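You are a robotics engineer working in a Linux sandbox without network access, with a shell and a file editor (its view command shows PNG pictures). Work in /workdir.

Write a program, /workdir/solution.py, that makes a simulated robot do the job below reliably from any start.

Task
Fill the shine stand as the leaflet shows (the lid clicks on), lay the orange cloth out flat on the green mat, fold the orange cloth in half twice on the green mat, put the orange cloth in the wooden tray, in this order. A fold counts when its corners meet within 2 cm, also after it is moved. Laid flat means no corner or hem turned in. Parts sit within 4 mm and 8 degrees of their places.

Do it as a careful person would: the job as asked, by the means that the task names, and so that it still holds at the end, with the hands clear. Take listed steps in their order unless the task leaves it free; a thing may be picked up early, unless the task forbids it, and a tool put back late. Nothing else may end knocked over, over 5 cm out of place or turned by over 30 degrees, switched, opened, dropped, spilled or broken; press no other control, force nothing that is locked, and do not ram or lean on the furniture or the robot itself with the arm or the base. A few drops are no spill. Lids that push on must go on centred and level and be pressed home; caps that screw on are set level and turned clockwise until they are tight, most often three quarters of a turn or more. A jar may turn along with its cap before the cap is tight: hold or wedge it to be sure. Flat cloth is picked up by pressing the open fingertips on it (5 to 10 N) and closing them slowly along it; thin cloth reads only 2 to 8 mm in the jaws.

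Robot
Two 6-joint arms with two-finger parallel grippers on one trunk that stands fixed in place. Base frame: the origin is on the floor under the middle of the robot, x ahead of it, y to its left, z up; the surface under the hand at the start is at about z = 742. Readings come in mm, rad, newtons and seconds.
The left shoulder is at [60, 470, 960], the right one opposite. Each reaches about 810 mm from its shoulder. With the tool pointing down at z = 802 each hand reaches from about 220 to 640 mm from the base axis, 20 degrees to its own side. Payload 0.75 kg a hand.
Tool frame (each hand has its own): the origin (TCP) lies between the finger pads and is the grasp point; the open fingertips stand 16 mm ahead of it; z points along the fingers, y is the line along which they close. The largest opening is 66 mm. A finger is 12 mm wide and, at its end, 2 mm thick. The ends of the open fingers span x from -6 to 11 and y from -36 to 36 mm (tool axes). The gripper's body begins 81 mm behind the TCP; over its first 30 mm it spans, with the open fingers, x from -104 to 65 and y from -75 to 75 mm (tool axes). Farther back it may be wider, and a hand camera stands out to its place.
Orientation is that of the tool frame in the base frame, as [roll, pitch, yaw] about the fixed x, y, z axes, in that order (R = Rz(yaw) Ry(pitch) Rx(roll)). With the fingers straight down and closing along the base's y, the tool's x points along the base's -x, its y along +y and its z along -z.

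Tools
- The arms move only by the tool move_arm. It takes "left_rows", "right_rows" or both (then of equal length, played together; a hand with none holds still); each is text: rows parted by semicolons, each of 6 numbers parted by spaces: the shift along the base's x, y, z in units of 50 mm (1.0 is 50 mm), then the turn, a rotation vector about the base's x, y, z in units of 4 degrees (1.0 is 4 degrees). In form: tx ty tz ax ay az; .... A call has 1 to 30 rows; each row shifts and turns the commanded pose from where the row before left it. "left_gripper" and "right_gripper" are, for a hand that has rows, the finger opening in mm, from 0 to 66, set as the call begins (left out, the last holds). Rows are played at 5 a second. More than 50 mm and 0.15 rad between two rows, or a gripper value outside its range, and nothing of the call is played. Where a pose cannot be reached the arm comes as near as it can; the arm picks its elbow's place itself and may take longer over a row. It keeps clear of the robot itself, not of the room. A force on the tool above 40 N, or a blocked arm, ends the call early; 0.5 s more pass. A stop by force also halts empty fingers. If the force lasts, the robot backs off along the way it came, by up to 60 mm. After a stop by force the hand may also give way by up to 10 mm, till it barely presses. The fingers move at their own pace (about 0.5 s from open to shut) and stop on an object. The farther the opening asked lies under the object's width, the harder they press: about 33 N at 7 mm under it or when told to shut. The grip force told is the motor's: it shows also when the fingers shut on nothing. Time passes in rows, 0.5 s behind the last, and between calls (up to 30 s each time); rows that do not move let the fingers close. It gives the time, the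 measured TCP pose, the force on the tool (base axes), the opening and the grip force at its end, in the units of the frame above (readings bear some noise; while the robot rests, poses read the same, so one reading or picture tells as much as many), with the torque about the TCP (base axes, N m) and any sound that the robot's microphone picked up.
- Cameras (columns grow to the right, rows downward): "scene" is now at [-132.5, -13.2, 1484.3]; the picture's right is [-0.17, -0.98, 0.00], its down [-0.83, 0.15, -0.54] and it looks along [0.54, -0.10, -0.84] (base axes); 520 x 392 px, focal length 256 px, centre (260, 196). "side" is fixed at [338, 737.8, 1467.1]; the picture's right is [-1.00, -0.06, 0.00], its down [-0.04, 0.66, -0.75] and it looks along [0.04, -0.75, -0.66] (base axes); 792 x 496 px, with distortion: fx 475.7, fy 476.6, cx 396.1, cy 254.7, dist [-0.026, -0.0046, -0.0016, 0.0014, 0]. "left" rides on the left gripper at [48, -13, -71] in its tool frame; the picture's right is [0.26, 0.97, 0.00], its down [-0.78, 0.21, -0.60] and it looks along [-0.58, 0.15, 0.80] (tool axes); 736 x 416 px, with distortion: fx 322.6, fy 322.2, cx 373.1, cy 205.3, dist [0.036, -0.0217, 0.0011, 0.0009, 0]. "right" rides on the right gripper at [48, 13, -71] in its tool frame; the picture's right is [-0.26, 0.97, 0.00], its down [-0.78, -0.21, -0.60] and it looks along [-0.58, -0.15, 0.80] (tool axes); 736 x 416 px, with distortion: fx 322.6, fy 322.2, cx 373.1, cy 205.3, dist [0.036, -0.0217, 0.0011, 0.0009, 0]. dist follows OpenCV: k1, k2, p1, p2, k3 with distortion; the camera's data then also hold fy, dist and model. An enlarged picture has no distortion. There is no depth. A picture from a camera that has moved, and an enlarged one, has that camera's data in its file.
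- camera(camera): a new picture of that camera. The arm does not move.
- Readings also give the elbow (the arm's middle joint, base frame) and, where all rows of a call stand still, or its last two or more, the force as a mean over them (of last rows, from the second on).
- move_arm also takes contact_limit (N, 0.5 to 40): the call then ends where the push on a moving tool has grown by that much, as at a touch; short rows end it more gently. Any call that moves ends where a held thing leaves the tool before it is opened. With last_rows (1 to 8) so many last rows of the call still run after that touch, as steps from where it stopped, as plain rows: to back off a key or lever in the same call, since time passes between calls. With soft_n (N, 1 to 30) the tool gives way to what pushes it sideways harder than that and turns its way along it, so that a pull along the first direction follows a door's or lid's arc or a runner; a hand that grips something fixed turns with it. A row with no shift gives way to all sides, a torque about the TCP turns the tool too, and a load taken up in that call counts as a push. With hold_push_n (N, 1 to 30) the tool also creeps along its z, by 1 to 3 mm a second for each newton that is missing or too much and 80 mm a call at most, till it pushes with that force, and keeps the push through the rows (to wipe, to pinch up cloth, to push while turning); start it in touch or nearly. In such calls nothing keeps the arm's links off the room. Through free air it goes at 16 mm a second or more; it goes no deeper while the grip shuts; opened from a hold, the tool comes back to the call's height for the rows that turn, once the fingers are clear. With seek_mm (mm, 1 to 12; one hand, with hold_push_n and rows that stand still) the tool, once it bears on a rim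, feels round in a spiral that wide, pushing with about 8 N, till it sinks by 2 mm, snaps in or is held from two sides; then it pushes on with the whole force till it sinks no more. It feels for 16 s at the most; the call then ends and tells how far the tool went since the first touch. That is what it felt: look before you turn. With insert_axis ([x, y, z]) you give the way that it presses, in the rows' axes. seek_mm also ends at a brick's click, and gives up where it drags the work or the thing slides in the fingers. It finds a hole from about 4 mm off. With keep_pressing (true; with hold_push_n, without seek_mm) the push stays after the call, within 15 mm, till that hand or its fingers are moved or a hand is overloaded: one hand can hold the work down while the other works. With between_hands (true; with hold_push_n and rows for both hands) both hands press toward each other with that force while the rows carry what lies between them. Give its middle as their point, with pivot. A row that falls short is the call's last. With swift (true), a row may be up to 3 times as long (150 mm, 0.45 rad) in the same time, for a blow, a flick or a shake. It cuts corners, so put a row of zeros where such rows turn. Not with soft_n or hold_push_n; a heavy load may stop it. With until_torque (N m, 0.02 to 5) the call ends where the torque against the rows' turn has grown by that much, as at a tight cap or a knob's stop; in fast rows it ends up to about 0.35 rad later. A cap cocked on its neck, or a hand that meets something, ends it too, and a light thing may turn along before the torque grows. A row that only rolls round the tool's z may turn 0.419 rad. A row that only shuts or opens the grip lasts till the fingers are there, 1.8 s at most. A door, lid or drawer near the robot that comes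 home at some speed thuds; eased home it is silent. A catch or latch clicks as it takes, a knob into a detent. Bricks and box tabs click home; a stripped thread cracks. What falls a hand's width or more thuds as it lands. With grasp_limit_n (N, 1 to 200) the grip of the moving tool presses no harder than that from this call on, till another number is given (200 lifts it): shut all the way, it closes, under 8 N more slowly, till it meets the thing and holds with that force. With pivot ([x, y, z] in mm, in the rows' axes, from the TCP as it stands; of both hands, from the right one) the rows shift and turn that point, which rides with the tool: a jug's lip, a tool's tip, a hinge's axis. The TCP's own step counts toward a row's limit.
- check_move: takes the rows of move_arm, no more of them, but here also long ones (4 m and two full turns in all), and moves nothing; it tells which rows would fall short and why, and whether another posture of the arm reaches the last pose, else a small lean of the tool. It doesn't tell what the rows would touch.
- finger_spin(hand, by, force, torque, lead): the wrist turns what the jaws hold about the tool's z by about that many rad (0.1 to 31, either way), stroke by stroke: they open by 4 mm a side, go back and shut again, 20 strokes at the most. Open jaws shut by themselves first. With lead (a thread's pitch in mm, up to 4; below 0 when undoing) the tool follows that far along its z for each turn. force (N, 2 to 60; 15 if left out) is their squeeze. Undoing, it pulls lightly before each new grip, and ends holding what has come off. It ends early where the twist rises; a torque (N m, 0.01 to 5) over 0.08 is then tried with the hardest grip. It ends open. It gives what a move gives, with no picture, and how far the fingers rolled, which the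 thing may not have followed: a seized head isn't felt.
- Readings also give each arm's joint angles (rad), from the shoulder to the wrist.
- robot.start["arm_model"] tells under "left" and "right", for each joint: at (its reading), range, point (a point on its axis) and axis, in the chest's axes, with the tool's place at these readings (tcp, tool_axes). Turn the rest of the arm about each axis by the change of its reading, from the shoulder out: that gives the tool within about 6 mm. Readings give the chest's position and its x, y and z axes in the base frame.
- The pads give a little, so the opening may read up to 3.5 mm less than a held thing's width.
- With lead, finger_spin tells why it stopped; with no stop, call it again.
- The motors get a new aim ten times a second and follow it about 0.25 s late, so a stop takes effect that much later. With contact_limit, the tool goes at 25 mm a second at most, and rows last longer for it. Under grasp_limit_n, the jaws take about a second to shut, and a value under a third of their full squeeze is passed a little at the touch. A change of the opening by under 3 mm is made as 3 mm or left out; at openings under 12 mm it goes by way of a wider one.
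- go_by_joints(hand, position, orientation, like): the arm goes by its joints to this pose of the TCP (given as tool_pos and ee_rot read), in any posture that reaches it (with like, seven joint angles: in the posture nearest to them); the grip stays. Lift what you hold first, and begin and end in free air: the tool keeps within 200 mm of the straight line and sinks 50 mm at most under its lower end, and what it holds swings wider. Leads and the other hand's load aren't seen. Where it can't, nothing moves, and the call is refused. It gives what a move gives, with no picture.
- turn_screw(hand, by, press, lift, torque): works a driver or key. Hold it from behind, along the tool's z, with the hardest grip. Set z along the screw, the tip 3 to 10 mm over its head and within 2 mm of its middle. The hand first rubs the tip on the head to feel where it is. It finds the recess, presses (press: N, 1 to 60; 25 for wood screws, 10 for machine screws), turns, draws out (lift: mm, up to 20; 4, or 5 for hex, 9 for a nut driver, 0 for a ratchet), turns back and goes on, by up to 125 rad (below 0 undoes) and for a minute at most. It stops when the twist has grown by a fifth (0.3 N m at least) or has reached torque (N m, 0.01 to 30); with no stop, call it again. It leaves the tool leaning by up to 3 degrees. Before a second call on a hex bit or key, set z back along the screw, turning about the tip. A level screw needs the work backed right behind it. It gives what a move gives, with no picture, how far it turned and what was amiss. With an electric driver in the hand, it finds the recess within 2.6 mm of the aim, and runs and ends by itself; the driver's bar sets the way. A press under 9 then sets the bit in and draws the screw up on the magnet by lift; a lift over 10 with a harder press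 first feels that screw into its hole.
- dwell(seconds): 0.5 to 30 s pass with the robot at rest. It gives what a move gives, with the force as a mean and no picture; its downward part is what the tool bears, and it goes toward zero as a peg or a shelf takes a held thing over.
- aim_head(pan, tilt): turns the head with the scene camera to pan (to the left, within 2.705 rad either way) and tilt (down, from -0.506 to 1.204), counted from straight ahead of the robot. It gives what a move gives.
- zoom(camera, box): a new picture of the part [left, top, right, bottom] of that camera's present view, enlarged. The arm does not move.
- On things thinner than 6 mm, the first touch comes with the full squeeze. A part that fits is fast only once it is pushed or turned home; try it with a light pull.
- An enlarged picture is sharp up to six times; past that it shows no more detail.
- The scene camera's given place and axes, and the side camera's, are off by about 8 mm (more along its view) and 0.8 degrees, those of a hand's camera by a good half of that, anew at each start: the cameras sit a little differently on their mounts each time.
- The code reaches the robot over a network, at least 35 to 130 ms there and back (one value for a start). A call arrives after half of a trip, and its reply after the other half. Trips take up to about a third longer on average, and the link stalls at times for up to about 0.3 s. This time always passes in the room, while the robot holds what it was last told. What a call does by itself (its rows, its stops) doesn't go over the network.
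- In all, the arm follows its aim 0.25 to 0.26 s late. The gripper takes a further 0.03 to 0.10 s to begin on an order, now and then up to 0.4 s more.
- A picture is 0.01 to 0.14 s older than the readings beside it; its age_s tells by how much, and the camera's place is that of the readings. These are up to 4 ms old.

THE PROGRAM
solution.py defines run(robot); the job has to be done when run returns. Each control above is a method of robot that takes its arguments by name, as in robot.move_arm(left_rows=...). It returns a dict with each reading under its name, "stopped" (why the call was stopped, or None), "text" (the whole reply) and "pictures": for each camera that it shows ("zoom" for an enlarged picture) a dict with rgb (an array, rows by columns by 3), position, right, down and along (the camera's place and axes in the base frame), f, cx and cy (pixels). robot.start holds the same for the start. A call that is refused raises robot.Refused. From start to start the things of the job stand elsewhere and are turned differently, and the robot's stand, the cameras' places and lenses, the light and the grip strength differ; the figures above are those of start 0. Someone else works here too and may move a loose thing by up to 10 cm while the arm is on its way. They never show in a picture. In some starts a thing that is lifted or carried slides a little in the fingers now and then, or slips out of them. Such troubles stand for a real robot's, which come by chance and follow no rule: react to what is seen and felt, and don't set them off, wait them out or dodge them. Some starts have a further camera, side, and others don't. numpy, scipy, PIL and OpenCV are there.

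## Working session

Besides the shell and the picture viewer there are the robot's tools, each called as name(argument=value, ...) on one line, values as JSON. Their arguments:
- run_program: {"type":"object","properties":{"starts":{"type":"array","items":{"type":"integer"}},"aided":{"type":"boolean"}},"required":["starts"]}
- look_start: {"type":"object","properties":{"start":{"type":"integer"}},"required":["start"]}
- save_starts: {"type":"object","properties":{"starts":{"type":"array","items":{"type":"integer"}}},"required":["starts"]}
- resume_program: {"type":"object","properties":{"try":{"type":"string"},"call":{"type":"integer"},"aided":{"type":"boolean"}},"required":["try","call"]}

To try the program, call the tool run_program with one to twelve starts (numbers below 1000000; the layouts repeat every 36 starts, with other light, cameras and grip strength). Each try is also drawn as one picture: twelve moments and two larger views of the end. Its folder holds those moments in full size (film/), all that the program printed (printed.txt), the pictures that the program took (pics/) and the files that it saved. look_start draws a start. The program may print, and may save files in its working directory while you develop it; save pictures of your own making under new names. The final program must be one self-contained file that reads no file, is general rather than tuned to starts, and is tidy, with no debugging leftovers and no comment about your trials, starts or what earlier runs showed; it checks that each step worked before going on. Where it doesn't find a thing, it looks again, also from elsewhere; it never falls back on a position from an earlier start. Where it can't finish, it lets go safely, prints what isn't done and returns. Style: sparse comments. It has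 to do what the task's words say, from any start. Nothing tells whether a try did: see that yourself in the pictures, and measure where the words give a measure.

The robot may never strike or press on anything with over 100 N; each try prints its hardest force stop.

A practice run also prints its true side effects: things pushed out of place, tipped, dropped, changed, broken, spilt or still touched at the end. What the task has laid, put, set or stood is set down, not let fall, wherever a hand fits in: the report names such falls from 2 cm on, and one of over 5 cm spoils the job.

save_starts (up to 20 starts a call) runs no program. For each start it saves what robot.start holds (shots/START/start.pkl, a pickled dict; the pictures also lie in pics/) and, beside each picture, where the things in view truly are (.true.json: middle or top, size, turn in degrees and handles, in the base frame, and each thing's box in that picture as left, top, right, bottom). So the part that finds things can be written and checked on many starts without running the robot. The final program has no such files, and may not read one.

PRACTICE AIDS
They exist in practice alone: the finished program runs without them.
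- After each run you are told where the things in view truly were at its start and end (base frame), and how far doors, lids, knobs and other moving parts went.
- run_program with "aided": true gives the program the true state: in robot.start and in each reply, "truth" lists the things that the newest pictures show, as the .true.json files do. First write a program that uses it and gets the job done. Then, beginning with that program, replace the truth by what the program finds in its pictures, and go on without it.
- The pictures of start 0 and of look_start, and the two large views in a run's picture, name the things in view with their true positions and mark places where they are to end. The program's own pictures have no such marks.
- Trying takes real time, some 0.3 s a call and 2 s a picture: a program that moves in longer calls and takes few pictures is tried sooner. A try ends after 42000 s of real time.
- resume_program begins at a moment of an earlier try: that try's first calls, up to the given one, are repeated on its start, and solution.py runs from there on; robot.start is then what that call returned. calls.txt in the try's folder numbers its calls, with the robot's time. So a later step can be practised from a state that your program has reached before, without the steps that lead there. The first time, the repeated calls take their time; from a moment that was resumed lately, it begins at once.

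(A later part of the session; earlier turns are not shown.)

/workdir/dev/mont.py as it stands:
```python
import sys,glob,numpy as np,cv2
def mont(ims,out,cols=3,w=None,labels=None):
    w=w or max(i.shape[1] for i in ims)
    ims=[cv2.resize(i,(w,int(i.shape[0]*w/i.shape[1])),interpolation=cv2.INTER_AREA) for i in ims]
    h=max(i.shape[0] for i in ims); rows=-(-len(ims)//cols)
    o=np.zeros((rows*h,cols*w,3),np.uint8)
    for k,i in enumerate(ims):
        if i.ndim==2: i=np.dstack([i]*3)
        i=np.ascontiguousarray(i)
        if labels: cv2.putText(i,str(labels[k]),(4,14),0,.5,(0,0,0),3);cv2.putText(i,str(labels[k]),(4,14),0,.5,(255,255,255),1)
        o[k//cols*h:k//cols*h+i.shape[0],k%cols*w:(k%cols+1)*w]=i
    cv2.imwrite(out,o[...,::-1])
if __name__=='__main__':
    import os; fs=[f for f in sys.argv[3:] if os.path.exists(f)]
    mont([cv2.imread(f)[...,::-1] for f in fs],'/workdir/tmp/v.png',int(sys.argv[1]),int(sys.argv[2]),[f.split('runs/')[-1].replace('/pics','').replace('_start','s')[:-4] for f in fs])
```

```bash
cd /workdir && cat src/pair.py src/clothvis.py src/exp8.py src/exp9.py; cat dev/sum.sh; for s in 2 3 4 10 11 17; do echo == $s; cat runs/042_start$s/log.txt | cut -c1-220; done
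```

```text
from core import *
from clear import *

# ---------------------------------------------------------------- two hands on one hem

TILTS, ROLLS = np.radians(np.arange(-78, 79, 2.0)), np.radians(np.arange(-78, 79, 2.0))


def lean_costs(arm, tip, frame, roll, level):
    """For each tilt along the hem, the cost of the best lean across it with which the arm reaches tip."""
    tilts, rolls = np.meshgrid(TILTS, ROLLS, indexing="ij")
    back = np.stack([np.cos(tilts) * np.sin(rolls), np.sin(tilts), np.cos(tilts) * np.cos(rolls)], -1) @ frame.R.T
    excess = arm.overreach(tip + (HAND + FINGERTIP[2]) * back, -back)
    cost = tilts ** 2 + (25 if level else 1) * (rolls - roll) ** 2 + 10 * excess
    return cost.min(1), ROLLS[cost.argmin(1)]


def finger_pose(frame, tip, side, tilt, roll):
    """The tool with its fingertips at tip, closing along the frame's x, its bracket toward side * y."""
    axes = frame.R @ rot_y(roll) @ rot([-tilt, 0, 0]) @ rot_z(side * np.pi / 2) @ TOOL_DOWN
    return Pose(tip - axes @ FINGERTIP + 6 * abs(axes[2, 0]) * UP, axes)


def hand_at(arm, frame, spot, side, roll=0.0):
    tip = frame.apply(spot)
    costs, rolls = lean_costs(arm, tip, frame, roll, tip[2] < MAT_Z + 30)
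    return finger_pose(frame, tip, side, TILTS[costs.argmin()], rolls[costs.argmin()])


def hands_at(arms, frame, spots, roll=0.0):
    """Poses for the hands on the frame's +y and -y side, leaning no more than reach and room ask."""
    tips = frame.apply(spots)
    height = tips[:, 2].min() - MAT_Z
    (first, rolls_a), (second, rolls_b) = (lean_costs(arm, tip, frame, roll, height < 30) for arm, tip in zip(arms, tips))
    a, b = np.meshgrid(TILTS, TILTS, indexing="ij")
    room = norm(tips[0] - tips[1]) * np.cos((a + b) / 2) + np.where(a > b, 90, 220) * (a - b) - 146
    grazing = np.maximum(np.maximum(a, -b) - 0.55 - height / 150, 0)
    i, j = np.unravel_index((first[:, None] + second + 0.02 * np.maximum(-room, 0) + 50 * grazing).argmin(), a.shape)
    return {arms[0]: finger_pose(frame, tips[0], 1, TILTS[i], rolls_a[i]),
            arms[1]: finger_pose(frame, tips[1], -1, TILTS[j], rolls_b[j])}
from core import *
from calib import *

# ---------------------------------------------------------------- seeing the cloth

CLOTH_WIDTH, CLOTH_LENGTH = 290.0, 350.0


def chroma(rgb):
    logs = np.log(blur(rgb, 0.8) + 8)
    return logs[..., :2] - logs[..., 1:]


def cloth_mask(view, mat):
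    """Orange on the mat, and where it goes on past the mat's edge."""
    pixels = np.stack(np.meshgrid(*map(np.arange, view.size)), -1)
    beyond = np.abs(mat.local(view.on_level(pixels, MAT_Z))[..., :2]).max(-1) - MAT_HALF
    tint = chroma(view.rgb)
    red, light = tint[..., 0], blur(view.rgb[..., 0], 0.8)
    sure = cv2.erode(largest_blob((beyond < -4) & (red > 0.2) & (tint[..., 1] > 0.25)), disc(3)) > 0
    if sure.sum() < 200:
        return None
    cloth, bright = np.median(red[sure]), np.median(light[sure])
    rim = (beyond > 4) & (beyond < 14) & (light > 0.4 * bright)
    wood = np.percentile(red[rim], 40) if rim.any() else 0.4 * cloth
    green = (beyond < -4) & (red < -0.2)
    dull = np.median(light[green]) if green.any() else 0.3 * bright
    on_mat = (beyond < -1.5) & (red > 0.08) & ((light > (bright + dull) / 2) | (red > 0.6 * cloth))
    off_mat = (beyond < 90) & (red > 0.3 * wood + 0.7 * cloth) & (light > 0.75 * bright)
    mask = cv2.morphologyEx((on_mat | off_mat).astype(np.uint8), cv2.MORPH_OPEN, disc(1))
    labels = cv2.connectedComponents(mask)[1]
    return ndimage.binary_fill_holes(labels == np.bincount(labels[sure & (mask > 0)]).argmax())


def even_outline(view, mask, z):
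    """The mask's outline at height z, anticlockwise, a point to the millimetre."""
    points = view.on_level(ndimage.gaussian_filter1d(outline(mask), 0.8, axis=0, mode="wrap"), z)
    if cv2.contourArea(points[:, :2].astype(np.float32), True) < 0:
        points = points[::-1]
    points = np.r_[points, points[:1]]
    run = np.r_[0, np.cumsum(norm(np.diff(points, axis=0)))]
    return np.stack([np.interp(np.arange(0, run[-1]), run, column) for column in points.T], -1)


class Corner:
    """A corner of an outline, from straight lines fitted to either side of it."""

    def __init__(self, edge, index, span=32):
        self.index = index
        lines = []
        for side in (-1, 1):
            points = edge[(index + side * np.arange(6, span)) % len(edge), :2]
            direction = np.linalg.svd(points - points.mean(0))[2][0]
            lines.append((points.mean(0), direction * np.sign(direction @ (points[-1] - points[0]))))
        (a, u), (b, v) = lines
        self.angle = np.arccos(np.clip(u @ v, -1, 1))
        self.inward = heading(u + v)
        meet = a + u * np.linalg.lstsq(np.c_[u, -v], b - a, rcond=None)[0][0]
        self.p = at_height(meet if norm(meet - edge[index, :2]) < 7 else edge[index], MAT_Z)
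        self.bluntness = norm(meet - edge[index, :2])


class ClothShape:
    def __init__(self, view, mask, z=MAT_Z + 2):
        self.view, self.mask = view, mask
        self.edge = edge = even_outline(view, mask, z)
        flat = edge[:, :2].astype(np.float32)
        self.area = cv2.contourArea(flat)
        moments = cv2.moments(flat)
        self.centre = np.array([moments["m10"] / moments["m00"], moments["m01"] / moments["m00"], MAT_Z])
        before, after = unit(edge - np.roll(edge, 16, 0)), unit(np.roll(edge, -16, 0) - edge)
        turn = np.arctan2(np.cross(before, after)[:, 2], (before * after).sum(1))
        sharp = (turn == ndimage.maximum_filter1d(turn, 31, mode="wrap")) & (turn > 0.8)
        self.corners = [Corner(edge, index) for index in np.flatnonzero(sharp)]

    def box(self):
        """The smallest box round the cloth: its pose, turned least from the base's axes, and its sides."""
        centre, size, angle = cv2.minAreaRect(self.edge[:, :2].astype(np.float32))
        yaw = wrap(np.radians(angle), np.pi / 2)
        swapped = abs(np.sin(np.radians(angle) - yaw)) > 0.5
        return Pose(at_height(centre, MAT_Z), rot_z(yaw)), np.array(size[::-1] if swapped else size)

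    def corner_toward(self, frame, way):
        return Corner(self.edge, (frame.local(self.edge)[:, :2] @ way).argmax())

    def extremes(self):
        """The outermost corners: near left, near right, far right, far left."""
        return [self.corner_toward(self.box()[0], way) for way in ((-1, 1), (-1, -1), (1, -1), (1, 1))]

    def edge_at(self, frame, x):
        """The outline's point at x on the frame's +y side."""
        local = frame.local(self.edge)
        return at_height(frame.apply([x, (local[:, 1] - 9 * np.maximum(np.abs(local[:, 0] - x) - 5, 0)).max(), 0]), MAT_Z)

    def still_in(self, view, mat):
        """Whether a new picture, in which the arms may hide much, has the outline in the same place."""
        outward = np.cross(unit(np.roll(self.edge, -6, 0) - np.roll(self.edge, 6, 0)), UP)
        points = np.array([self.edge - 4 * outward, self.edge + 4 * outward])
        points = points[:, np.abs(mat.local(points[1])[:, :2]).max(1) < MAT_HALF - 3]
        red = sample(chroma(view.rgb), view.project(points))[..., 0] * [[1], [-1]]
        log('still', (red > 0.25).sum(), (red < -0.25).sum())  # DEV
        return (red < -0.25).sum() < 25 + 0.05 * (red > 0.25).sum()


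def see_cloth(rig, mat, point=None, radius=330):
    for _ in range(2):
        view = rig.head_view(mat.p - [25, 0, 0] if point is None else point, radius)
        mask = cloth_mask(view, mat)
        if mask is not None:
            return ClothShape(view, mask)
        point, radius = None, 450
    raise Trouble("the cloth was not found on the mat")
from cloth import *
rad=np.radians
def again(f,step,s):
    for k in range(3):
        try: return step(s)
        except Mishap as e:
            log('TROUBLE',step.__name__,e)
            if 'pinch' not in str(e) and 'moved' not in str(e): raise
            f.rig.move({a:[a.aim.shifted(-UP*15*(a.opening<15))] for a in f.rig.arms},step=10)
            f.rig.move({a:[a.aim.shifted(UP*110)] for a in f.rig.arms},grip=40,step=15); f.rig.park(); s=f.see()
    raise Trouble('gave up')
def first(robot):
    rig,mat=begin(robot); f=Folding(rig,mat)
    s=again(f,f.spread,f.see()); note(f,'flat',s,mat); log('RESULT flat',rig.robot.truth['orange cloth']['lies_open']); checkpoint(rig,mat,'flat')
    s=again(f,f.fold_once,s); note(f,'fold1',s,mat); log('RESULT f1',spread(true_corners(f),1)); checkpoint(rig,mat,'fold1')
    return f,s
def crease(f,s,inset=9,ys=(-102,0,80),force=8):
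    rig,R=f.rig,f.right; c=[k.p for k in s.extremes()]; S=hem_frame(c[3],c[2])@Pose([0,0,0],rot_z(-np.pi/2))
    for y in ys:
        a,b=s.edge_at(S,-y+33),s.edge_at(S,-y-33); F=Pose((a+b)/2,rot_z(heading(a-b)))
        at=lambda z:hand_at(R,F,[0,-inset,3],1).shifted(UP*z)
        rig.move({R:[at(max(30,min(100,R.aim.p[2]-765))),at(18)]},grip=66); rig.move({R:[at(0)]},step=6,free=False); rig.move({R:[at(0)]},rows=2,push=-UP*force); rig.move({R:[at(30)]},step=15)
    rig.move({R:[at(120)]}); rig.park(R); s=f.see(s.centre,200); note(f,'crease',s,f.mat); log('RESULT crease',spread(true_corners(f),1),rig.robot.truth['orange cloth']['top_z']); return s
def take2(f,shape):
    corners=[c.p for c in shape.extremes()]; spine=hem_frame(corners[3],corners[2]); depth=-spine.local(corners[0])[0]
    shorter=np.clip(P['depth']-depth,depth-20,depth); a,b=(shape.edge_at(spine,x) for x in (-P['far'],P['near']-shorter))
    frame,hem=f.take_hem(shape,(f.right,f.left),a,b,1.2,P['bite2'],2.5,P['roll'],P['sweep']); log('RESULT grip r%.1f l%.1f'%(f.right.opening,f.left.opening))
    return frame,hem,frame.local(shape.edge[norm(shape.edge-corners[0])<30]).min(0)
def pairs(f,F,tag,p=None):
    snap(f.rig,tag,F.apply([-20,-30,0]) if p is None else p,170); q=F.local(true_corners(f)); log('PAIR',tag,'NR-FR',I(q[2]-q[1]),'NR',I(q[2]),'NL-FL',I(q[3]-q[0]))
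def combs(f,s):
    frame,hem,_=take2(f,s); hem.carry(frame,(80,140),(100,250),(100,300),step=25)
    G=Pose([388,10,MAT_Z],rot_z(rad(-100)))@Pose([45,87,0]); h=254
    def A(x,z,y=0,t=0): w=np.sqrt(hem.span**2-t*t)/2; return hands_at(hem.arms,G,[[x,y+w,z-t/2],[x,y-w,z+t/2]])
    V=dict(std=[(-85,h+24),(33,h-25),(108,h-93)],long=[(-130,h+10),(-70,h-14),(110,h-25),(160,h-75)],
           fromfar=[(-85,h+24,70),(33,h-25),(108,h-93,-20)],fromnear=[(-85,h+24,-30),(33,h-25,40),(108,h-93,60)],
           nearup=[(-85,h+24,0,24),(33,h-25,0,24),(108,h-93)],neardown=[(-85,h+24,0,-24),(33,h-25,0,-24),(108,h-93)],
           deep=[(-130,h+24),(-40,h-25),(40,h-100),(160,h-100)],back=[(140,h+24),(22,h-25),(-53,h-93)],std2=[(-85,h+24),(33,h-25),(108,h-93)])
    for k,(name,v) in enumerate(V.items()):
        if k: hem.go(A(20,h+20),step=25)
        hem.go(A(v[0][0],h+44,*v[0][2:]),step=30,rest=5)
        if k in(0,4): pairs(f,G,'hang%d'%k); sidesnap(f.rig,'side%d'%k,G.apply([-85,0,130]),260)
        hem.go(*[A(*p) for p in v],step=25,rest=1); pairs(f,G,name)
def tr(f,G,tag,side=True):
    snap(f.rig,tag,G.apply([-30,20,0]),120); c=true_corners(f); log('TR',tag,spread(c,2),I(G.local(c)))
    if side: sidesnap(f.rig,'s'+tag,G.apply([-30,40,10]),110)
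def flip2(f,s,how='stroke',x0=-32,h=21):
    rig=f.rig; frame,hem,held=take2(f,s)
    xf=frame.local([frame.p[0],min(-110,f.mat.p[1]+28),MAT_Z])[0]; r=103; T=110; xh=xf-254+.43*T
    hem.carry(frame,(20,60),(xh+30,.8*T),(xh,T),(xf-36-r,T),step=20,rest=2)
    laid=f.see(frame.apply([xf-30,0,0]),160); end=laid.corner_toward(frame,(1,-1)).p; q=frame.local(laid.edge[norm(laid.edge-end)<30])
    C=frame@Pose([q[:,0].max(),q[:,1].min(),0]); G=C@Pose([-5,-held[1],0]); note(f,'apex',laid,C)
    hem.carry(G,(x0-.6*r,.8*T),(x0-.3*r,.56*T),(x0-.09*r,.3*T+4),(x0,h),step=15); st(rig,'over'); tr(f,C,'over')
    if how=='stroke':
        hem.go(hem.at(G,x0,h),grip=26); hem.go(hem.at(G,18,h),step=10)
    elif how=='pin':
        hem.go(hem.at(G,x0,6),step=8,free=False); hem.go(hem.at(G,x0,6),push=-3*UP); hem.go(hem.at(G,x0+22,6),rows=2,grip=44,push=-3*UP); tr(f,C,'pinned')
        hem.go(hem.at(G,x0+22,h-2),hem.at(G,25,h-2),step=10)
    hem.go({a:a.aim.shifted(UP*40) for a in hem.arms},step=15); tr(f,C,'free')
    hem.go(hem.at(G,-36,45),grip=0); hem.go(hem.at(G,-36,20),hem.at(G,-36,6),step=8,free=False); hem.go(hem.at(G,-36,6),push=-2*UP)
    hem.go(hem.at(G,-19,6),rows=2,grip=34,push=-2*UP); tr(f,C,'ironed')
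    hem.go({a:a.aim.shifted(UP*40) for a in hem.arms},step=15); hem.leave(G,-19); tr(f,C,'fold2'); checkpoint(rig,f.mat,'fold2')
    return f.see(G.apply([-70,0,0]),140)
from exp8 import *
def T4(f,C,tag):
    c=true_corners(f); log('TR',tag,spread(c,2),I(C.local(c)))
def flip3(f,s,how,short=10,h=21,x0=-32):
    rig=f.rig; frame,hem,held=take2(f,s); thick=f.left.opening>4.5
    xf=frame.local([frame.p[0],min(-110,f.mat.p[1]+28),MAT_Z])[0]; r=103; T=110; xh=xf-254+.43*T
    hem.carry(frame,(20,60),(xh+30,.8*T),(xh,T),(xf-36-r,T),step=20,rest=2); log('RESULT l%.1f'%f.left.opening)
    laid=f.see(frame.apply([xf-30,0,0]),160); end=laid.corner_toward(frame,(1,-1)).p; q=frame.local(laid.edge[norm(laid.edge-end)<30])
    C=frame@Pose([q[:,0].max(),q[:,1].min(),0]); G=C@Pose([-short-6*thick,-held[1],0]); T4(f,C,'apex')
    cv2.imwrite('v_hand.png',hand_view(rig,f.left).rgb[...,::-1])
    hem.carry(G,(x0-.6*r,.8*T),(x0-.3*r,.56*T),(x0-.09*r,.3*T+4),(x0,h),step=15); st(rig,'over')
    hem.go(hem.at(G,x0,h),grip=26)
    if how=='A':
        hem.go(hem.at(G,18,h),step=10); hem.go({a:a.aim.shifted(UP*30) for a in hem.arms},step=15)
        hem.go(hem.at(G,-32,45,wider=14),grip=0); hem.go(hem.at(G,-32,20,wider=14),hem.at(G,-32,6,wider=14),step=8,free=False); hem.go(hem.at(G,-32,6,wider=14),push=-2*UP)
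        hem.go(hem.at(G,-15,6,wider=14),rows=2,grip=34,push=-2*UP)
    else:
        hem.go(hem.at(G,-10,h-2),hem.at(G,2,12),hem.at(G,8,6),step=8,free=False)
    hem.go({a:a.aim.shifted(UP*40) for a in hem.arms},step=15); hem.leave(G,-19)
    s=f.see(G.apply([-70,0,0]),150); cv2.imwrite('v_fold2.png',s.view.rgb[...,::-1]); T4(f,C,'fold2'); log('RESULT f2',how,spread(true_corners(f),2)); keep('fold2',s.view,f.mat,C,true_corners(f)); checkpoint(rig,f.mat,'fold2')
    return s
def tow_path(start,goal,lag=115.0,radii=(80.0,200.0)):
    "frames of the towed corner (x = outward diagonal), turning right"
    a,b=(F.apply([-lag,-r,0]) for F,r in zip((start,goal),radii))
    mid=heading(b-a)+np.arcsin(np.clip((radii[1]-radii[0])/norm(b-a),-1,1))
    out=[]
    for c,r,t0,t1 in ((a,radii[0],start.yaw,mid),(b,radii[1],mid,mid+wrap(goal.yaw-mid))):
        out+=[Pose(at_height(c,MAT_Z),rot_z(t))@Pose([lag,r,0]) for t in np.linspace(t0,t1,int(abs(t1-t0)/.11)+2)]
        if c is a: k=len(out)
    return out[:k]+[out[k-1].shifted((out[k].p-out[k-1].p)*u) for u in np.linspace(0,1,10)[1:-1]]+out[k:]
def stow2(f,s,how):
    rig,arm=f.rig,f.right; tray=f.find_tray(); box,size=s.box()
    if how=='open':
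        E=Pose(s.edge_at(box@Pose(np.zeros(3),rot_z(np.pi)),10),box.R@rot_z(np.pi/2))
        at=lambda F,x,z,roll=0.:finger_pose(F,F.apply([x,0,z]),-1,0,rad(roll))
        rig.move({arm:[at(E,18,120),at(E,18,50,-10)]},grip=44); f.pinch(s,{arm:at(E,18,4,-10)},1.2,5,22*E.R[:,0]); log('RESULT r%.1f'%arm.opening)
        rig.move({arm:[at(E,-25,60),at(tray,165,65),at(tray,90,65)]},step=15); snap(rig,'mid',tray.apply([130,0,0]),220)
        rig.move({arm:[at(tray,0,45),at(tray,-36,26,25),at(tray,-42,16,35)]},step=15)
        rig.move({arm:[arm.aim]},grip=44)
    else:
        c=s.extremes()[3]; K=Pose(c.p,box.R); d=np.arctan2(size[1],size[0])
        if how=='squeeze': F=K@Pose(np.zeros(3),rot_z(np.pi/4))@Pose([-24,0,0],rot_z(-np.pi/2)); o,z,roll,sw,side=60,1,0,0,1
        else: F=K@Pose([-13,-17,0],rot_z(np.pi)); o,z,roll,sw,side=34,4,-10,17,-1
        g=hand_at(arm,F,[0,0,z],side,rad(roll)); rig.move({arm:[g.shifted(120*UP),g.shifted(50*UP)]},grip=o)
        f.pinch(s,{arm:g},1.2,5,sw*F.R[:,0]); log('RESULT r%.1f'%arm.opening)
        S=Pose(F.apply([sw,0,0]),box.R@rot_z(d)); rel=Pose(np.zeros(3),S.R.T@F.R)
        G=Pose(tray.p,tray.R@rot_z(rad(-90-128)))@Pose([norm(S.p-box.p)+3,0,0])
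        path=tow_path(S,G); poses=[]
        for Q in path:
            out=box_distance(tray.local(Q.p),np.array([114,128]),0)
            poses.append(hand_at(arm,Q@rel,[0,0,min(np.interp(out,[20,90],[48,18]),16+norm((Q.p-G.p)[:2])/3)],side))
        k=len(path)//3
        rig.move({arm:poses[:k]},step=25); snap(rig,'turn',path[k].apply([-100,0,0]),220); log('RESULT turn',spread(true_corners(f),2))
        rig.move({arm:poses[k:-5]},step=25); snap(rig,'mid',tray.apply([80,0,0]),220); log('RESULT mid',spread(true_corners(f),2))
        rig.move({arm:poses[-5:]},step=25)
        rig.move({arm:[arm.aim]},grip=44)
    rig.move({arm:[arm.aim.shifted(-80*arm.aim.R[:,2])]},step=15); rig.move({arm:[arm.tool([330,-250,1030],0)]})
    rig.park(arm); snap(rig,'tray',tray.p,170); c=true_corners(f); log('RESULT tray',how,spread(c,2)); log('TR tray',I(c-c[2]),rig.robot.truth['orange cloth']['top_z'])
#!/bin/bash
for d in $(ls -dv /workdir/runs/$1_*); do echo "${d##*_start}: $(grep -E 'ALL|TROUBLE|STOPPED|REFUSED|TEXT|RESULT' $d/log.txt | grep -vE "snap|TEXT close" | sed 's/stopped in row//; s/; the commanded.*//; s/, approached as far.*(row/ (row/' | sed "s|RESULT ||" | cut -c1-${2:-90} | head -14 | tr '\n' '|') $(grep -A20 Traceback $d/printed.txt | tail -3)"; done
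== 2
still 1405 6
lift 15 l 4.4 -0.6 1.5 F1 -2 -3 o2.4 r 4.1 -0.4 3.3 F2 1 -3 o2.4
NOTE flat FL,FR,NR,NL [[145,106,3],[143,-185,2],[-204,-200,1],[-205,90,1]] seen 
state flat at call 24
TR before [-180,-169,178,170]
RESULT t1.2 r x0>1 lv-0.2 o2.2>2.2 l x-1>2 lv-0.4 o2.4>2.4
TR tent1 [[-118,-151,2],[-95,142,2],[118,148,1],[118,-149,1]] o [2.2, 2.4]
TR comb [[-18,-150,13],[-7,139,4],[-27,147,10],[-17,-151,11]]
NOTE fold1 FL,FR,NR,NL [[16,185,13],[2,-107,4],[22,-115,9],[16,185,11]] seen 
RESULT m1 xy 22 3d 22 [[0, 0, -2], [19, -8, 5]]
state fold1 at call 45
TR before [[-150,77],[141,57],[150,77],[-150,77]]
RESULT t5.7 r x1>-1 lv-0.1 o4.0>4.0 l x-1>-2 lv0.0 o7.6>7.6
TR tent2 [[-93,80,11],[93,58,4],[97,78,12],[-92,83,12]] o [2.2, 1.9]
TR comb [[-31,78,6],[-8,55,1],[-23,79,1],[-27,86,15]]
TEXT close 62 gap 999 body -8
NOTE fold2 FL,FR,NR,NL [[-11,70,10],[6,52,1],[-7,77,1],[-9,77,17]] seen 
RESULT m2 xy 28 3d 33
state fold2 at call 66
== 3
still 1461 6
lift 15 l 0.7 -1.5 1.8 F3 -4 -2 o2.4 r 0.7 2.7 0.8 F0 1 -3 o2.4
NOTE flat FL,FR,NR,NL [[144,105,2],[142,-186,1],[-206,-200,2],[-205,93,1]] seen 
state flat at call 24
TR before [-179,-170,178,170]
RESULT t5.9 r x1>2 lv0.0 o4.8>4.8 l x0>2 lv-0.1 o2.4>2.4
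TR tent1 [[-121,-160,3],[-113,132,1],[110,148,1],[117,-150,1]] o [2.4, 2.4]
TR comb [[-11,-167,9],[-21,126,8],[-24,141,8],[-10,-158,5]]
NOTE fold1 FL,FR,NR,NL [[3,204,8],[16,-89,7],[19,-104,8],[2,195,5]] seen 
RESULT m1 xy 15 3d 15 [[-1, -8, -3], [2, -15, 1]]
state fold1 at call 45
TR before [[-154,78],[139,75],[154,77],[-145,76]]
RESULT t5.8 r x1>2 lv-0.0 o3.3>3.3 l x-1>-2 lv-0.1 o7.5>7.5
STOPPED 55 stopped in row 3 (left hand): the held thing left the tool; the commanded pose is now the measured one
TROUBLE a move with the cloth was cut short
== 4
still 1493 5
lift 15 l -2.6 -2.2 1.5 F3 -3 -3 o2.4 r 0.1 -4.0 -3.3 F0 0 -3 o2.2
NOTE flat FL,FR,NR,NL [[142,106,1],[140,-188,1],[-209,-199,1],[-207,91,1]] seen 
state flat at call 25
TR before [-179,-171,179,170]
RESULT t3.5 r x1>1 lv0.0 o6.5>6.5 l x-2>-1 lv-0.1 o2.9>2.9
TR tent1 [[-119,-166,1],[-117,126,1],[113,142,1],[116,-154,1]] o [2.2, 2.7]
TR comb [[-20,-167,8],[-20,126,8],[-20,142,8],[-21,-156,6]]
NOTE fold1 FL,FR,NR,NL [[18,202,6],[21,-93,7],[22,-109,8],[19,191,5]] seen 
RESULT m1 xy 16 3d 16 [[0, -11, -1], [0, -16, 1]]
state fold1 at call 47
TR before [[-156,78],[139,76],[155,77],[-145,79]]
RESULT t4.7 r x0>-2 lv0.2 o6.5>6.3 l x-1>-2 lv-0.1 o0.0>0.0
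STOPPED 57 stopped in row 3 (left hand): the held thing left the tool; the commanded pose is now the measured one
TROUBLE a move with the cloth was cut short
== 10
still 1456 5
lift 16 l 0.9 -0.1 1.0 F0 0 -3 o2.7 r 0.7 3.0 2.9 F3 2 -3 o2.1
NOTE flat FL,FR,NR,NL [[145,105,2],[144,-186,1],[-207,-202,1],[-206,92,1]] seen 
state flat at call 25
TR before [-181,-172,179,170]
RESULT t5.9 r x0>2 lv-0.0 o3.6>3.6 l x1>1 lv0.0 o3.6>3.6
TR tent1 [[-121,-159,1],[-114,132,1],[113,148,1],[117,-150,1]] o [2.7, 2.7]
TR comb [[-25,-158,9],[-21,133,7],[-21,149,7],[-22,-151,5]]
NOTE fold1 FL,FR,NR,NL [[24,195,8],[22,-97,6],[23,-114,6],[21,187,5]] seen 
RESULT m1 xy 17 3d 17 [[-3, -7, -3], [0, -17, 0]]
state fold1 at call 46
TR before [[-155,78],[137,78],[154,79],[-147,75]]
RESULT t5.9 r x-0>-1 lv-0.1 o6.1>6.1 l x-0>-2 lv0.0 o2.5>2.5
TR tent2 [[-107,74,5],[86,89,1],[120,67,3],[-112,60,4]] o [1.7, 2.3]
TR comb [[-30,73,2],[27,99,1],[24,-102,1],[-81,-79,12]]
TEXT close 63 gap 999 body -7
NOTE fold2 FL,FR,NR,NL [[-10,77,1],[39,101,1],[26,-104,1],[-74,-79,10]] seen 
RESULT m2 xy 213 3d 213
state fold2 at call 67
== 11
still 1459 5
lift 16 l 3.9 1.6 1.5 F0 -1 -4 o2.4 r 1.1 3.1 0.6 F1 0 -3 o2.1
NOTE flat FL,FR,NR,NL [[144,100,2],[143,-193,1],[-207,-206,1],[-203,85,2]] seen 
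state flat at call 25
TR before [-178,-171,179,169]
RESULT t3.1 r x1>1 lv0.2 o2.4>2.4 l x1>1 lv-0.2 o2.4>2.1
TR tent1 [[-122,-157,2],[-113,134,1],[116,149,1],[113,-150,1]] o [2.1, 2.1]
TR comb [[-24,-160,9],[-18,134,7],[-19,149,8],[-20,-150,5]]
NOTE fold1 FL,FR,NR,NL [[28,187,9],[18,-109,7],[19,-124,7],[24,177,5]] seen 
RESULT m1 xy 15 3d 15 [[-3, -10, -4], [1, -14, 0]]
state fold1 at call 47
TR before [[-156,79],[141,79],[156,80],[-145,76]]
RESULT t2.9 r x1>0 lv0.1 o2.1>1.8 l x0>-2 lv0.1 o2.1>1.8
TR tent2 [[-116,69,7],[83,89,1],[134,58,8],[-124,51,6]] o [1.8, 1.8]
TR comb [[-45,68,2],[1,92,1],[26,-112,4],[-87,-66,9]]
TEXT close 65 gap 999 body -3
NOTE fold2 FL,FR,NR,NL [[-8,58,2],[31,90,1],[31,-120,2],[-42,-93,11]] seen 
RESULT m2 xy 210 3d 210
state fold2 at call 69
== 17
still 1490 5
lift 15 l 4.5 2.8 -2.0 F0 0 -2 o2.3 r 1.5 -0.8 1.1 F0 0 -2 o2.3
NOTE flat FL,FR,NR,NL [[145,99,2],[143,-193,2],[-212,-206,1],[-207,85,1]] seen 
state flat at call 24
TR before [-181,-173,182,171]
RESULT t4.4 r x2>1 lv0.1 o2.6>2.3 l x-1>2 lv-0.2 o3.2>2.9
TR tent1 [[-120,-159,3],[-113,131,2],[114,145,1],[110,-153,1]] o [2.3, 2.6]
TR comb [[-26,-158,10],[-18,134,7],[-19,148,7],[-20,-152,5]]
NOTE fold1 FL,FR,NR,NL [[34,189,9],[27,-105,7],[27,-119,6],[28,182,5]] seen 
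RESULT m1 xy 14 3d 14 [[-6, -6, -4], [0, -13, -1]]
state fold1 at call 46
TR before [[-154,80],[140,81],[154,81],[-147,75]]
RESULT t5.8 r x1>-0 lv0.2 o2.3>1.7 l x0>-1 lv0.0 o0.0>0.0
STOPPED 56 stopped in row 3 (left hand): the held thing left the tool; the commanded pose is now the measured one
TROUBLE a move with the cloth was cut short
```

```bash
cd /workdir && ls runs/042_start2 runs/042_start10 && python3 dev/mont.py 3 620 runs/042_start2/v_fold1.png runs/042_start2/v_tent2.png runs/042_start2/v_fold2.png runs/042_start10/v_fold1.png runs/042_start10/v_tent2.png runs/042_start10/v_fold2.png; cat runs/042_start2/printed.txt | tail -30
```

```text
runs/042_start10:
calls.txt
film
film.png
flat.pkl
fold1.pkl
fold2.pkl
k01 flat.pkl
k02 tent1.pkl
k03 fold1.pkl
k04 tent2.pkl
k05 fold2.pkl
log.txt
pics
printed.txt
solution.py
v_comb4.png
v_comb7.png
v_flat.png
v_fold1.png
v_fold2.png
v_tent1.png
v_tent2.png

runs/042_start2:
calls.txt
film
film.png
flat.pkl
fold1.pkl
fold2.pkl
k01 flat.pkl
k02 tent1.pkl
k03 fold1.pkl
k04 tent2.pkl
k05 fold2.pkl
log.txt
pics
printed.txt
solution.py
v_comb4.png
v_comb7.png
v_flat.png
v_fold1.png
v_fold2.png
v_tent1.png
v_tent2.png
```

View /workdir/tmp/v.png

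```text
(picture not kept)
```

```bash
cd /workdir && cat src/clear.py && sed -n 135,186p src/things.py && grep -n "def \|^class " src/fill.py
```

```text
from core import *

# ---------------------------------------------------------------- clearance

class Solid:
    """An upright box with rounded upright edges, from the table to top; a cylinder if half is zero."""

    def __init__(self, pose, half, radius, top):
        self.pose, self.half, self.radius, self.top = pose, np.array(half, float), radius, top

    def distance(self, points):
        side = box_distance(self.pose.local(points), self.half, self.radius)
        above = points[:, 2] - self.top
        return np.where((side > 0) & (above > 0), np.hypot(side, above), np.maximum(side, above))


def post(point, radius, top):
    return Solid(Pose(point), (0, 0), radius, top)


def block(low, high, pitch=14.0):
    axes = [np.linspace(a, b, int(np.ceil(abs(b - a) / pitch)) + 1) for a, b in zip(low, high)]
    return np.stack(np.meshgrid(*axes), -1).reshape(-1, 3)


HAND_BODY = [block((-38, -76, -112), (32, 76, -78)), block((-110, -24, -160), (-38, 24, -81)),
             block((30, -30, -90), (64, 30, -56)), block((-40, -38, -230), (36, 38, -112), 24)]


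def hand_pieces(opening):
    """The hand as convex clouds of points in the tool's frame."""
    finger = np.concatenate([block((-5 - 0.32 * back, opening / 2, 16 - back),
                                   (10 + 0.28 * back, opening / 2 + min(2.5 + 0.57 * back, 42), 16 - back), 7)
                             for back in (0, 4, 9, 16, 25, 36, 49, 64, 80)])
    return [finger, finger * [1, -1, 1]] + HAND_BODY


def hand_points(opening):
    return np.concatenate(hand_pieces(opening))


def hide_arm(view, arm):
    """Marks what the arm covers in a picture from the head."""
    shoulder, elbow, wrist = (block(point - 35, point + 35, 70) + arm.calibration[12:]
                              for point in arm.chain(arm.joints + arm.calibration[:6])[1][1:4])
    links = [np.r_[shoulder, elbow], np.r_[elbow, wrist]]
    for points in links + [arm.pose.apply(piece) for piece in hand_pieces(arm.opening)]:
        cv2.fillConvexPoly(view.hidden, cv2.convexHull(np.int32(np.clip(view.project(points), -9999, 9999))), 1)


def clearance(pose, solids, points):
    points = pose.apply(points)
    return min([solid.distance(points).min() for solid in solids], default=999.0)
        top = scores.max(0)
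        cells = np.argwhere((top == ndimage.maximum_filter(top, 11)) & (top > max(0.15, 0.5 * top.max())))
        fits = [self.refine([view], Pose(grid[i, j], rot_z(yaws[scores[:, i, j].argmax()] + turn)))
                for i, j in sorted(cells, key=lambda cell: -top[tuple(cell)])[:4]
                for turn in np.arange(0, max(self.period - 0.1, 0.1), np.pi / 2)]
        return max(fits, key=lambda fit: fit[1], default=(None, 0.0))


TIN = Kind("wax tin", (0, 0), 26, 29,
           [(lathe((23.05, 29)), DARK)],
           [Patch(29, (0, 0), 22, (0.07, -0.18, -0.8), (0.08, 0.07, 0.35))], enough=0.62)
LID = Kind("tin lid", (0, 0), 27, 10,
           [(lathe((18.5, 10)), BLUE), (lathe((21.3, 10)), YELLOW), (lathe((27, 9), (27, 5)), BLUE)],
           [Patch(9, (0, 0), 26, (-0.56, -0.92, -0.6), (0.2, 0.2, 0.35))])
BRUSH = Kind("brush", (52, 14), 3, 30,
             [(slab(54.7, 16.75, 12.5, 30.2, 4), RED)],
             [Patch(24, (51, 13), 3, (0.56, -0.18, -0.65), (0.2, 0.14, 0.5))], period=180)
BOTTLE = Kind("bottle", (0, 0), 16, 70,
              [(lathe((9.6, 69.7), (9.6, 56.3)), DARK), (lathe((9.6, 56.3), (16, 48.3), (16, 31)), LIGHT),
               (lathe((16, 31), (16, 22.5)), DARK), (lathe((16, 22.5), (16, 0)), BLUE)],
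              [Patch(64, (0, 0), 10, (-0.14, -0.32, -1.1), (0.1, 0.12, 0.6)),
               Patch(28, (0, 0), 13, (-0.13, -0.27, 0.3), (0.08, 0.1, 0.35))])
DAUBER = Kind("dauber", (0, 0), 13, 106,
              [(lathe((12.8, 104.3), (11, 88.3)), DARK), (lathe((11.4, 88.3), (11.4, 80)), YELLOW),
               (lathe((5.5, 80), (5.5, 2), (4, 0)), YELLOW)],
              [Patch(98, (0, 0), 13, (-0.02, -0.22, -0.9), (0.08, 0.09, 0.55)),
               Patch(12, (18, 18), 1, (-0.33, -0.42, -0.5), (0.12, 0.12, 0.5))], enough=0.48)

STAND_TOP, BUSH_TOP = 18.0, 38.0
TIN_POCKET, BOTTLE_POCKET, SLOT, BUSH = (-24.4, 50.1), (-24.4, -45.0), (35.6, 25.0), (35.5, -66.3)
STAND = Kind("shine stand", (65, 90), 0, STAND_TOP,
             [(lathe((5.6, BUSH_TOP), at=BUSH), DARK), (lathe((12, BUSH_TOP), (12, STAND_TOP), at=BUSH), YELLOW),
              (lathe((26.9, STAND_TOP), at=TIN_POCKET), DARK), (lathe((16.8, STAND_TOP), at=BOTTLE_POCKET), DARK),
              (slab(15.1, 52.1, STAND_TOP, STAND_TOP, at=SLOT), DARK)]
             + [(lathe((3.6, STAND_TOP), (2.5, STAND_TOP + 1), at=(56.3 * x, 81.2 * y)), BLUE)
                for x in (-1, 1) for y in (-1, 1)] + [(slab(65, 90, 0, STAND_TOP), YELLOW)],
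             [Patch(14, (65, 90), 0, (0.12, 0.16, 0), (0.06, 0.08, 0.5))], period=360)
TRAY = Kind("wooden tray", (128, 114), 0, 26,
            [(slab(127, 113, 0, 25.5, 2), 0.5 * DARK + RED)],
            [Patch(16, (128, 114), 0, (0.2, 0, -0.6), (0.1, 0.12, 0.45))], period=180)


def find_plate(view, centre, half):
    """The blue plate of the next job, as a pose and half sides; None if it is not in view."""
    grid = level_grid(centre, half, TABLE_Z + 6)
    pixels = view.project(grid)
    blue = (norm((sample(shades(view), pixels)[..., :2] - [-0.45, -0.66])) < 0.17) & view.inside(pixels)
    blue = cv2.morphologyEx(blue.astype(np.uint8), cv2.MORPH_OPEN, disc(2))
    if blue.sum() < 1500:
        return None
    middle, size, angle = cv2.minAreaRect(grid[largest_blob(blue) > 0][:, :2].astype(np.float32))
    return Pose(at_height(middle, TABLE_Z), rot_z(np.radians(angle))), np.array(size) / 2
13:class Part:
16:    def __init__(self, kind, width, tip_z, spot, seat_z, rim_z, foot=TABLE_Z):
26:    def solid(self):
29:    def grip(self, yaw, tilt, shift):
36:class Filling:
37:    def __init__(self, rig, mat):
48:    def solids(self, but=None):
51:    def look(self, point, yaw, distance=190.0):
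62:    def head_view(self, point, radius):
67:    def outlooks(self):
76:    def locate(self, part, view, half):
89:    def survey(self, first):
99:    def find_stand(self):
121:    def goal(self, part):
126:    def plan(self, part):
132:        def merit(tool, points, others):
155:    def travel(self, goal, points, solids, **options):
164:    def withdraw(self, rise):
170:    def holds(self, part):
173:    def take(self, part):
209:    def in_hand(self, part, grip):
223:    def insert(self, tool, depth):
246:    def carry(self, part, grip, goal, depth):
262:    def press_lid(self, snaps):
277:    def sits(self, part, goal, views):
289:    def put(self, part):
```

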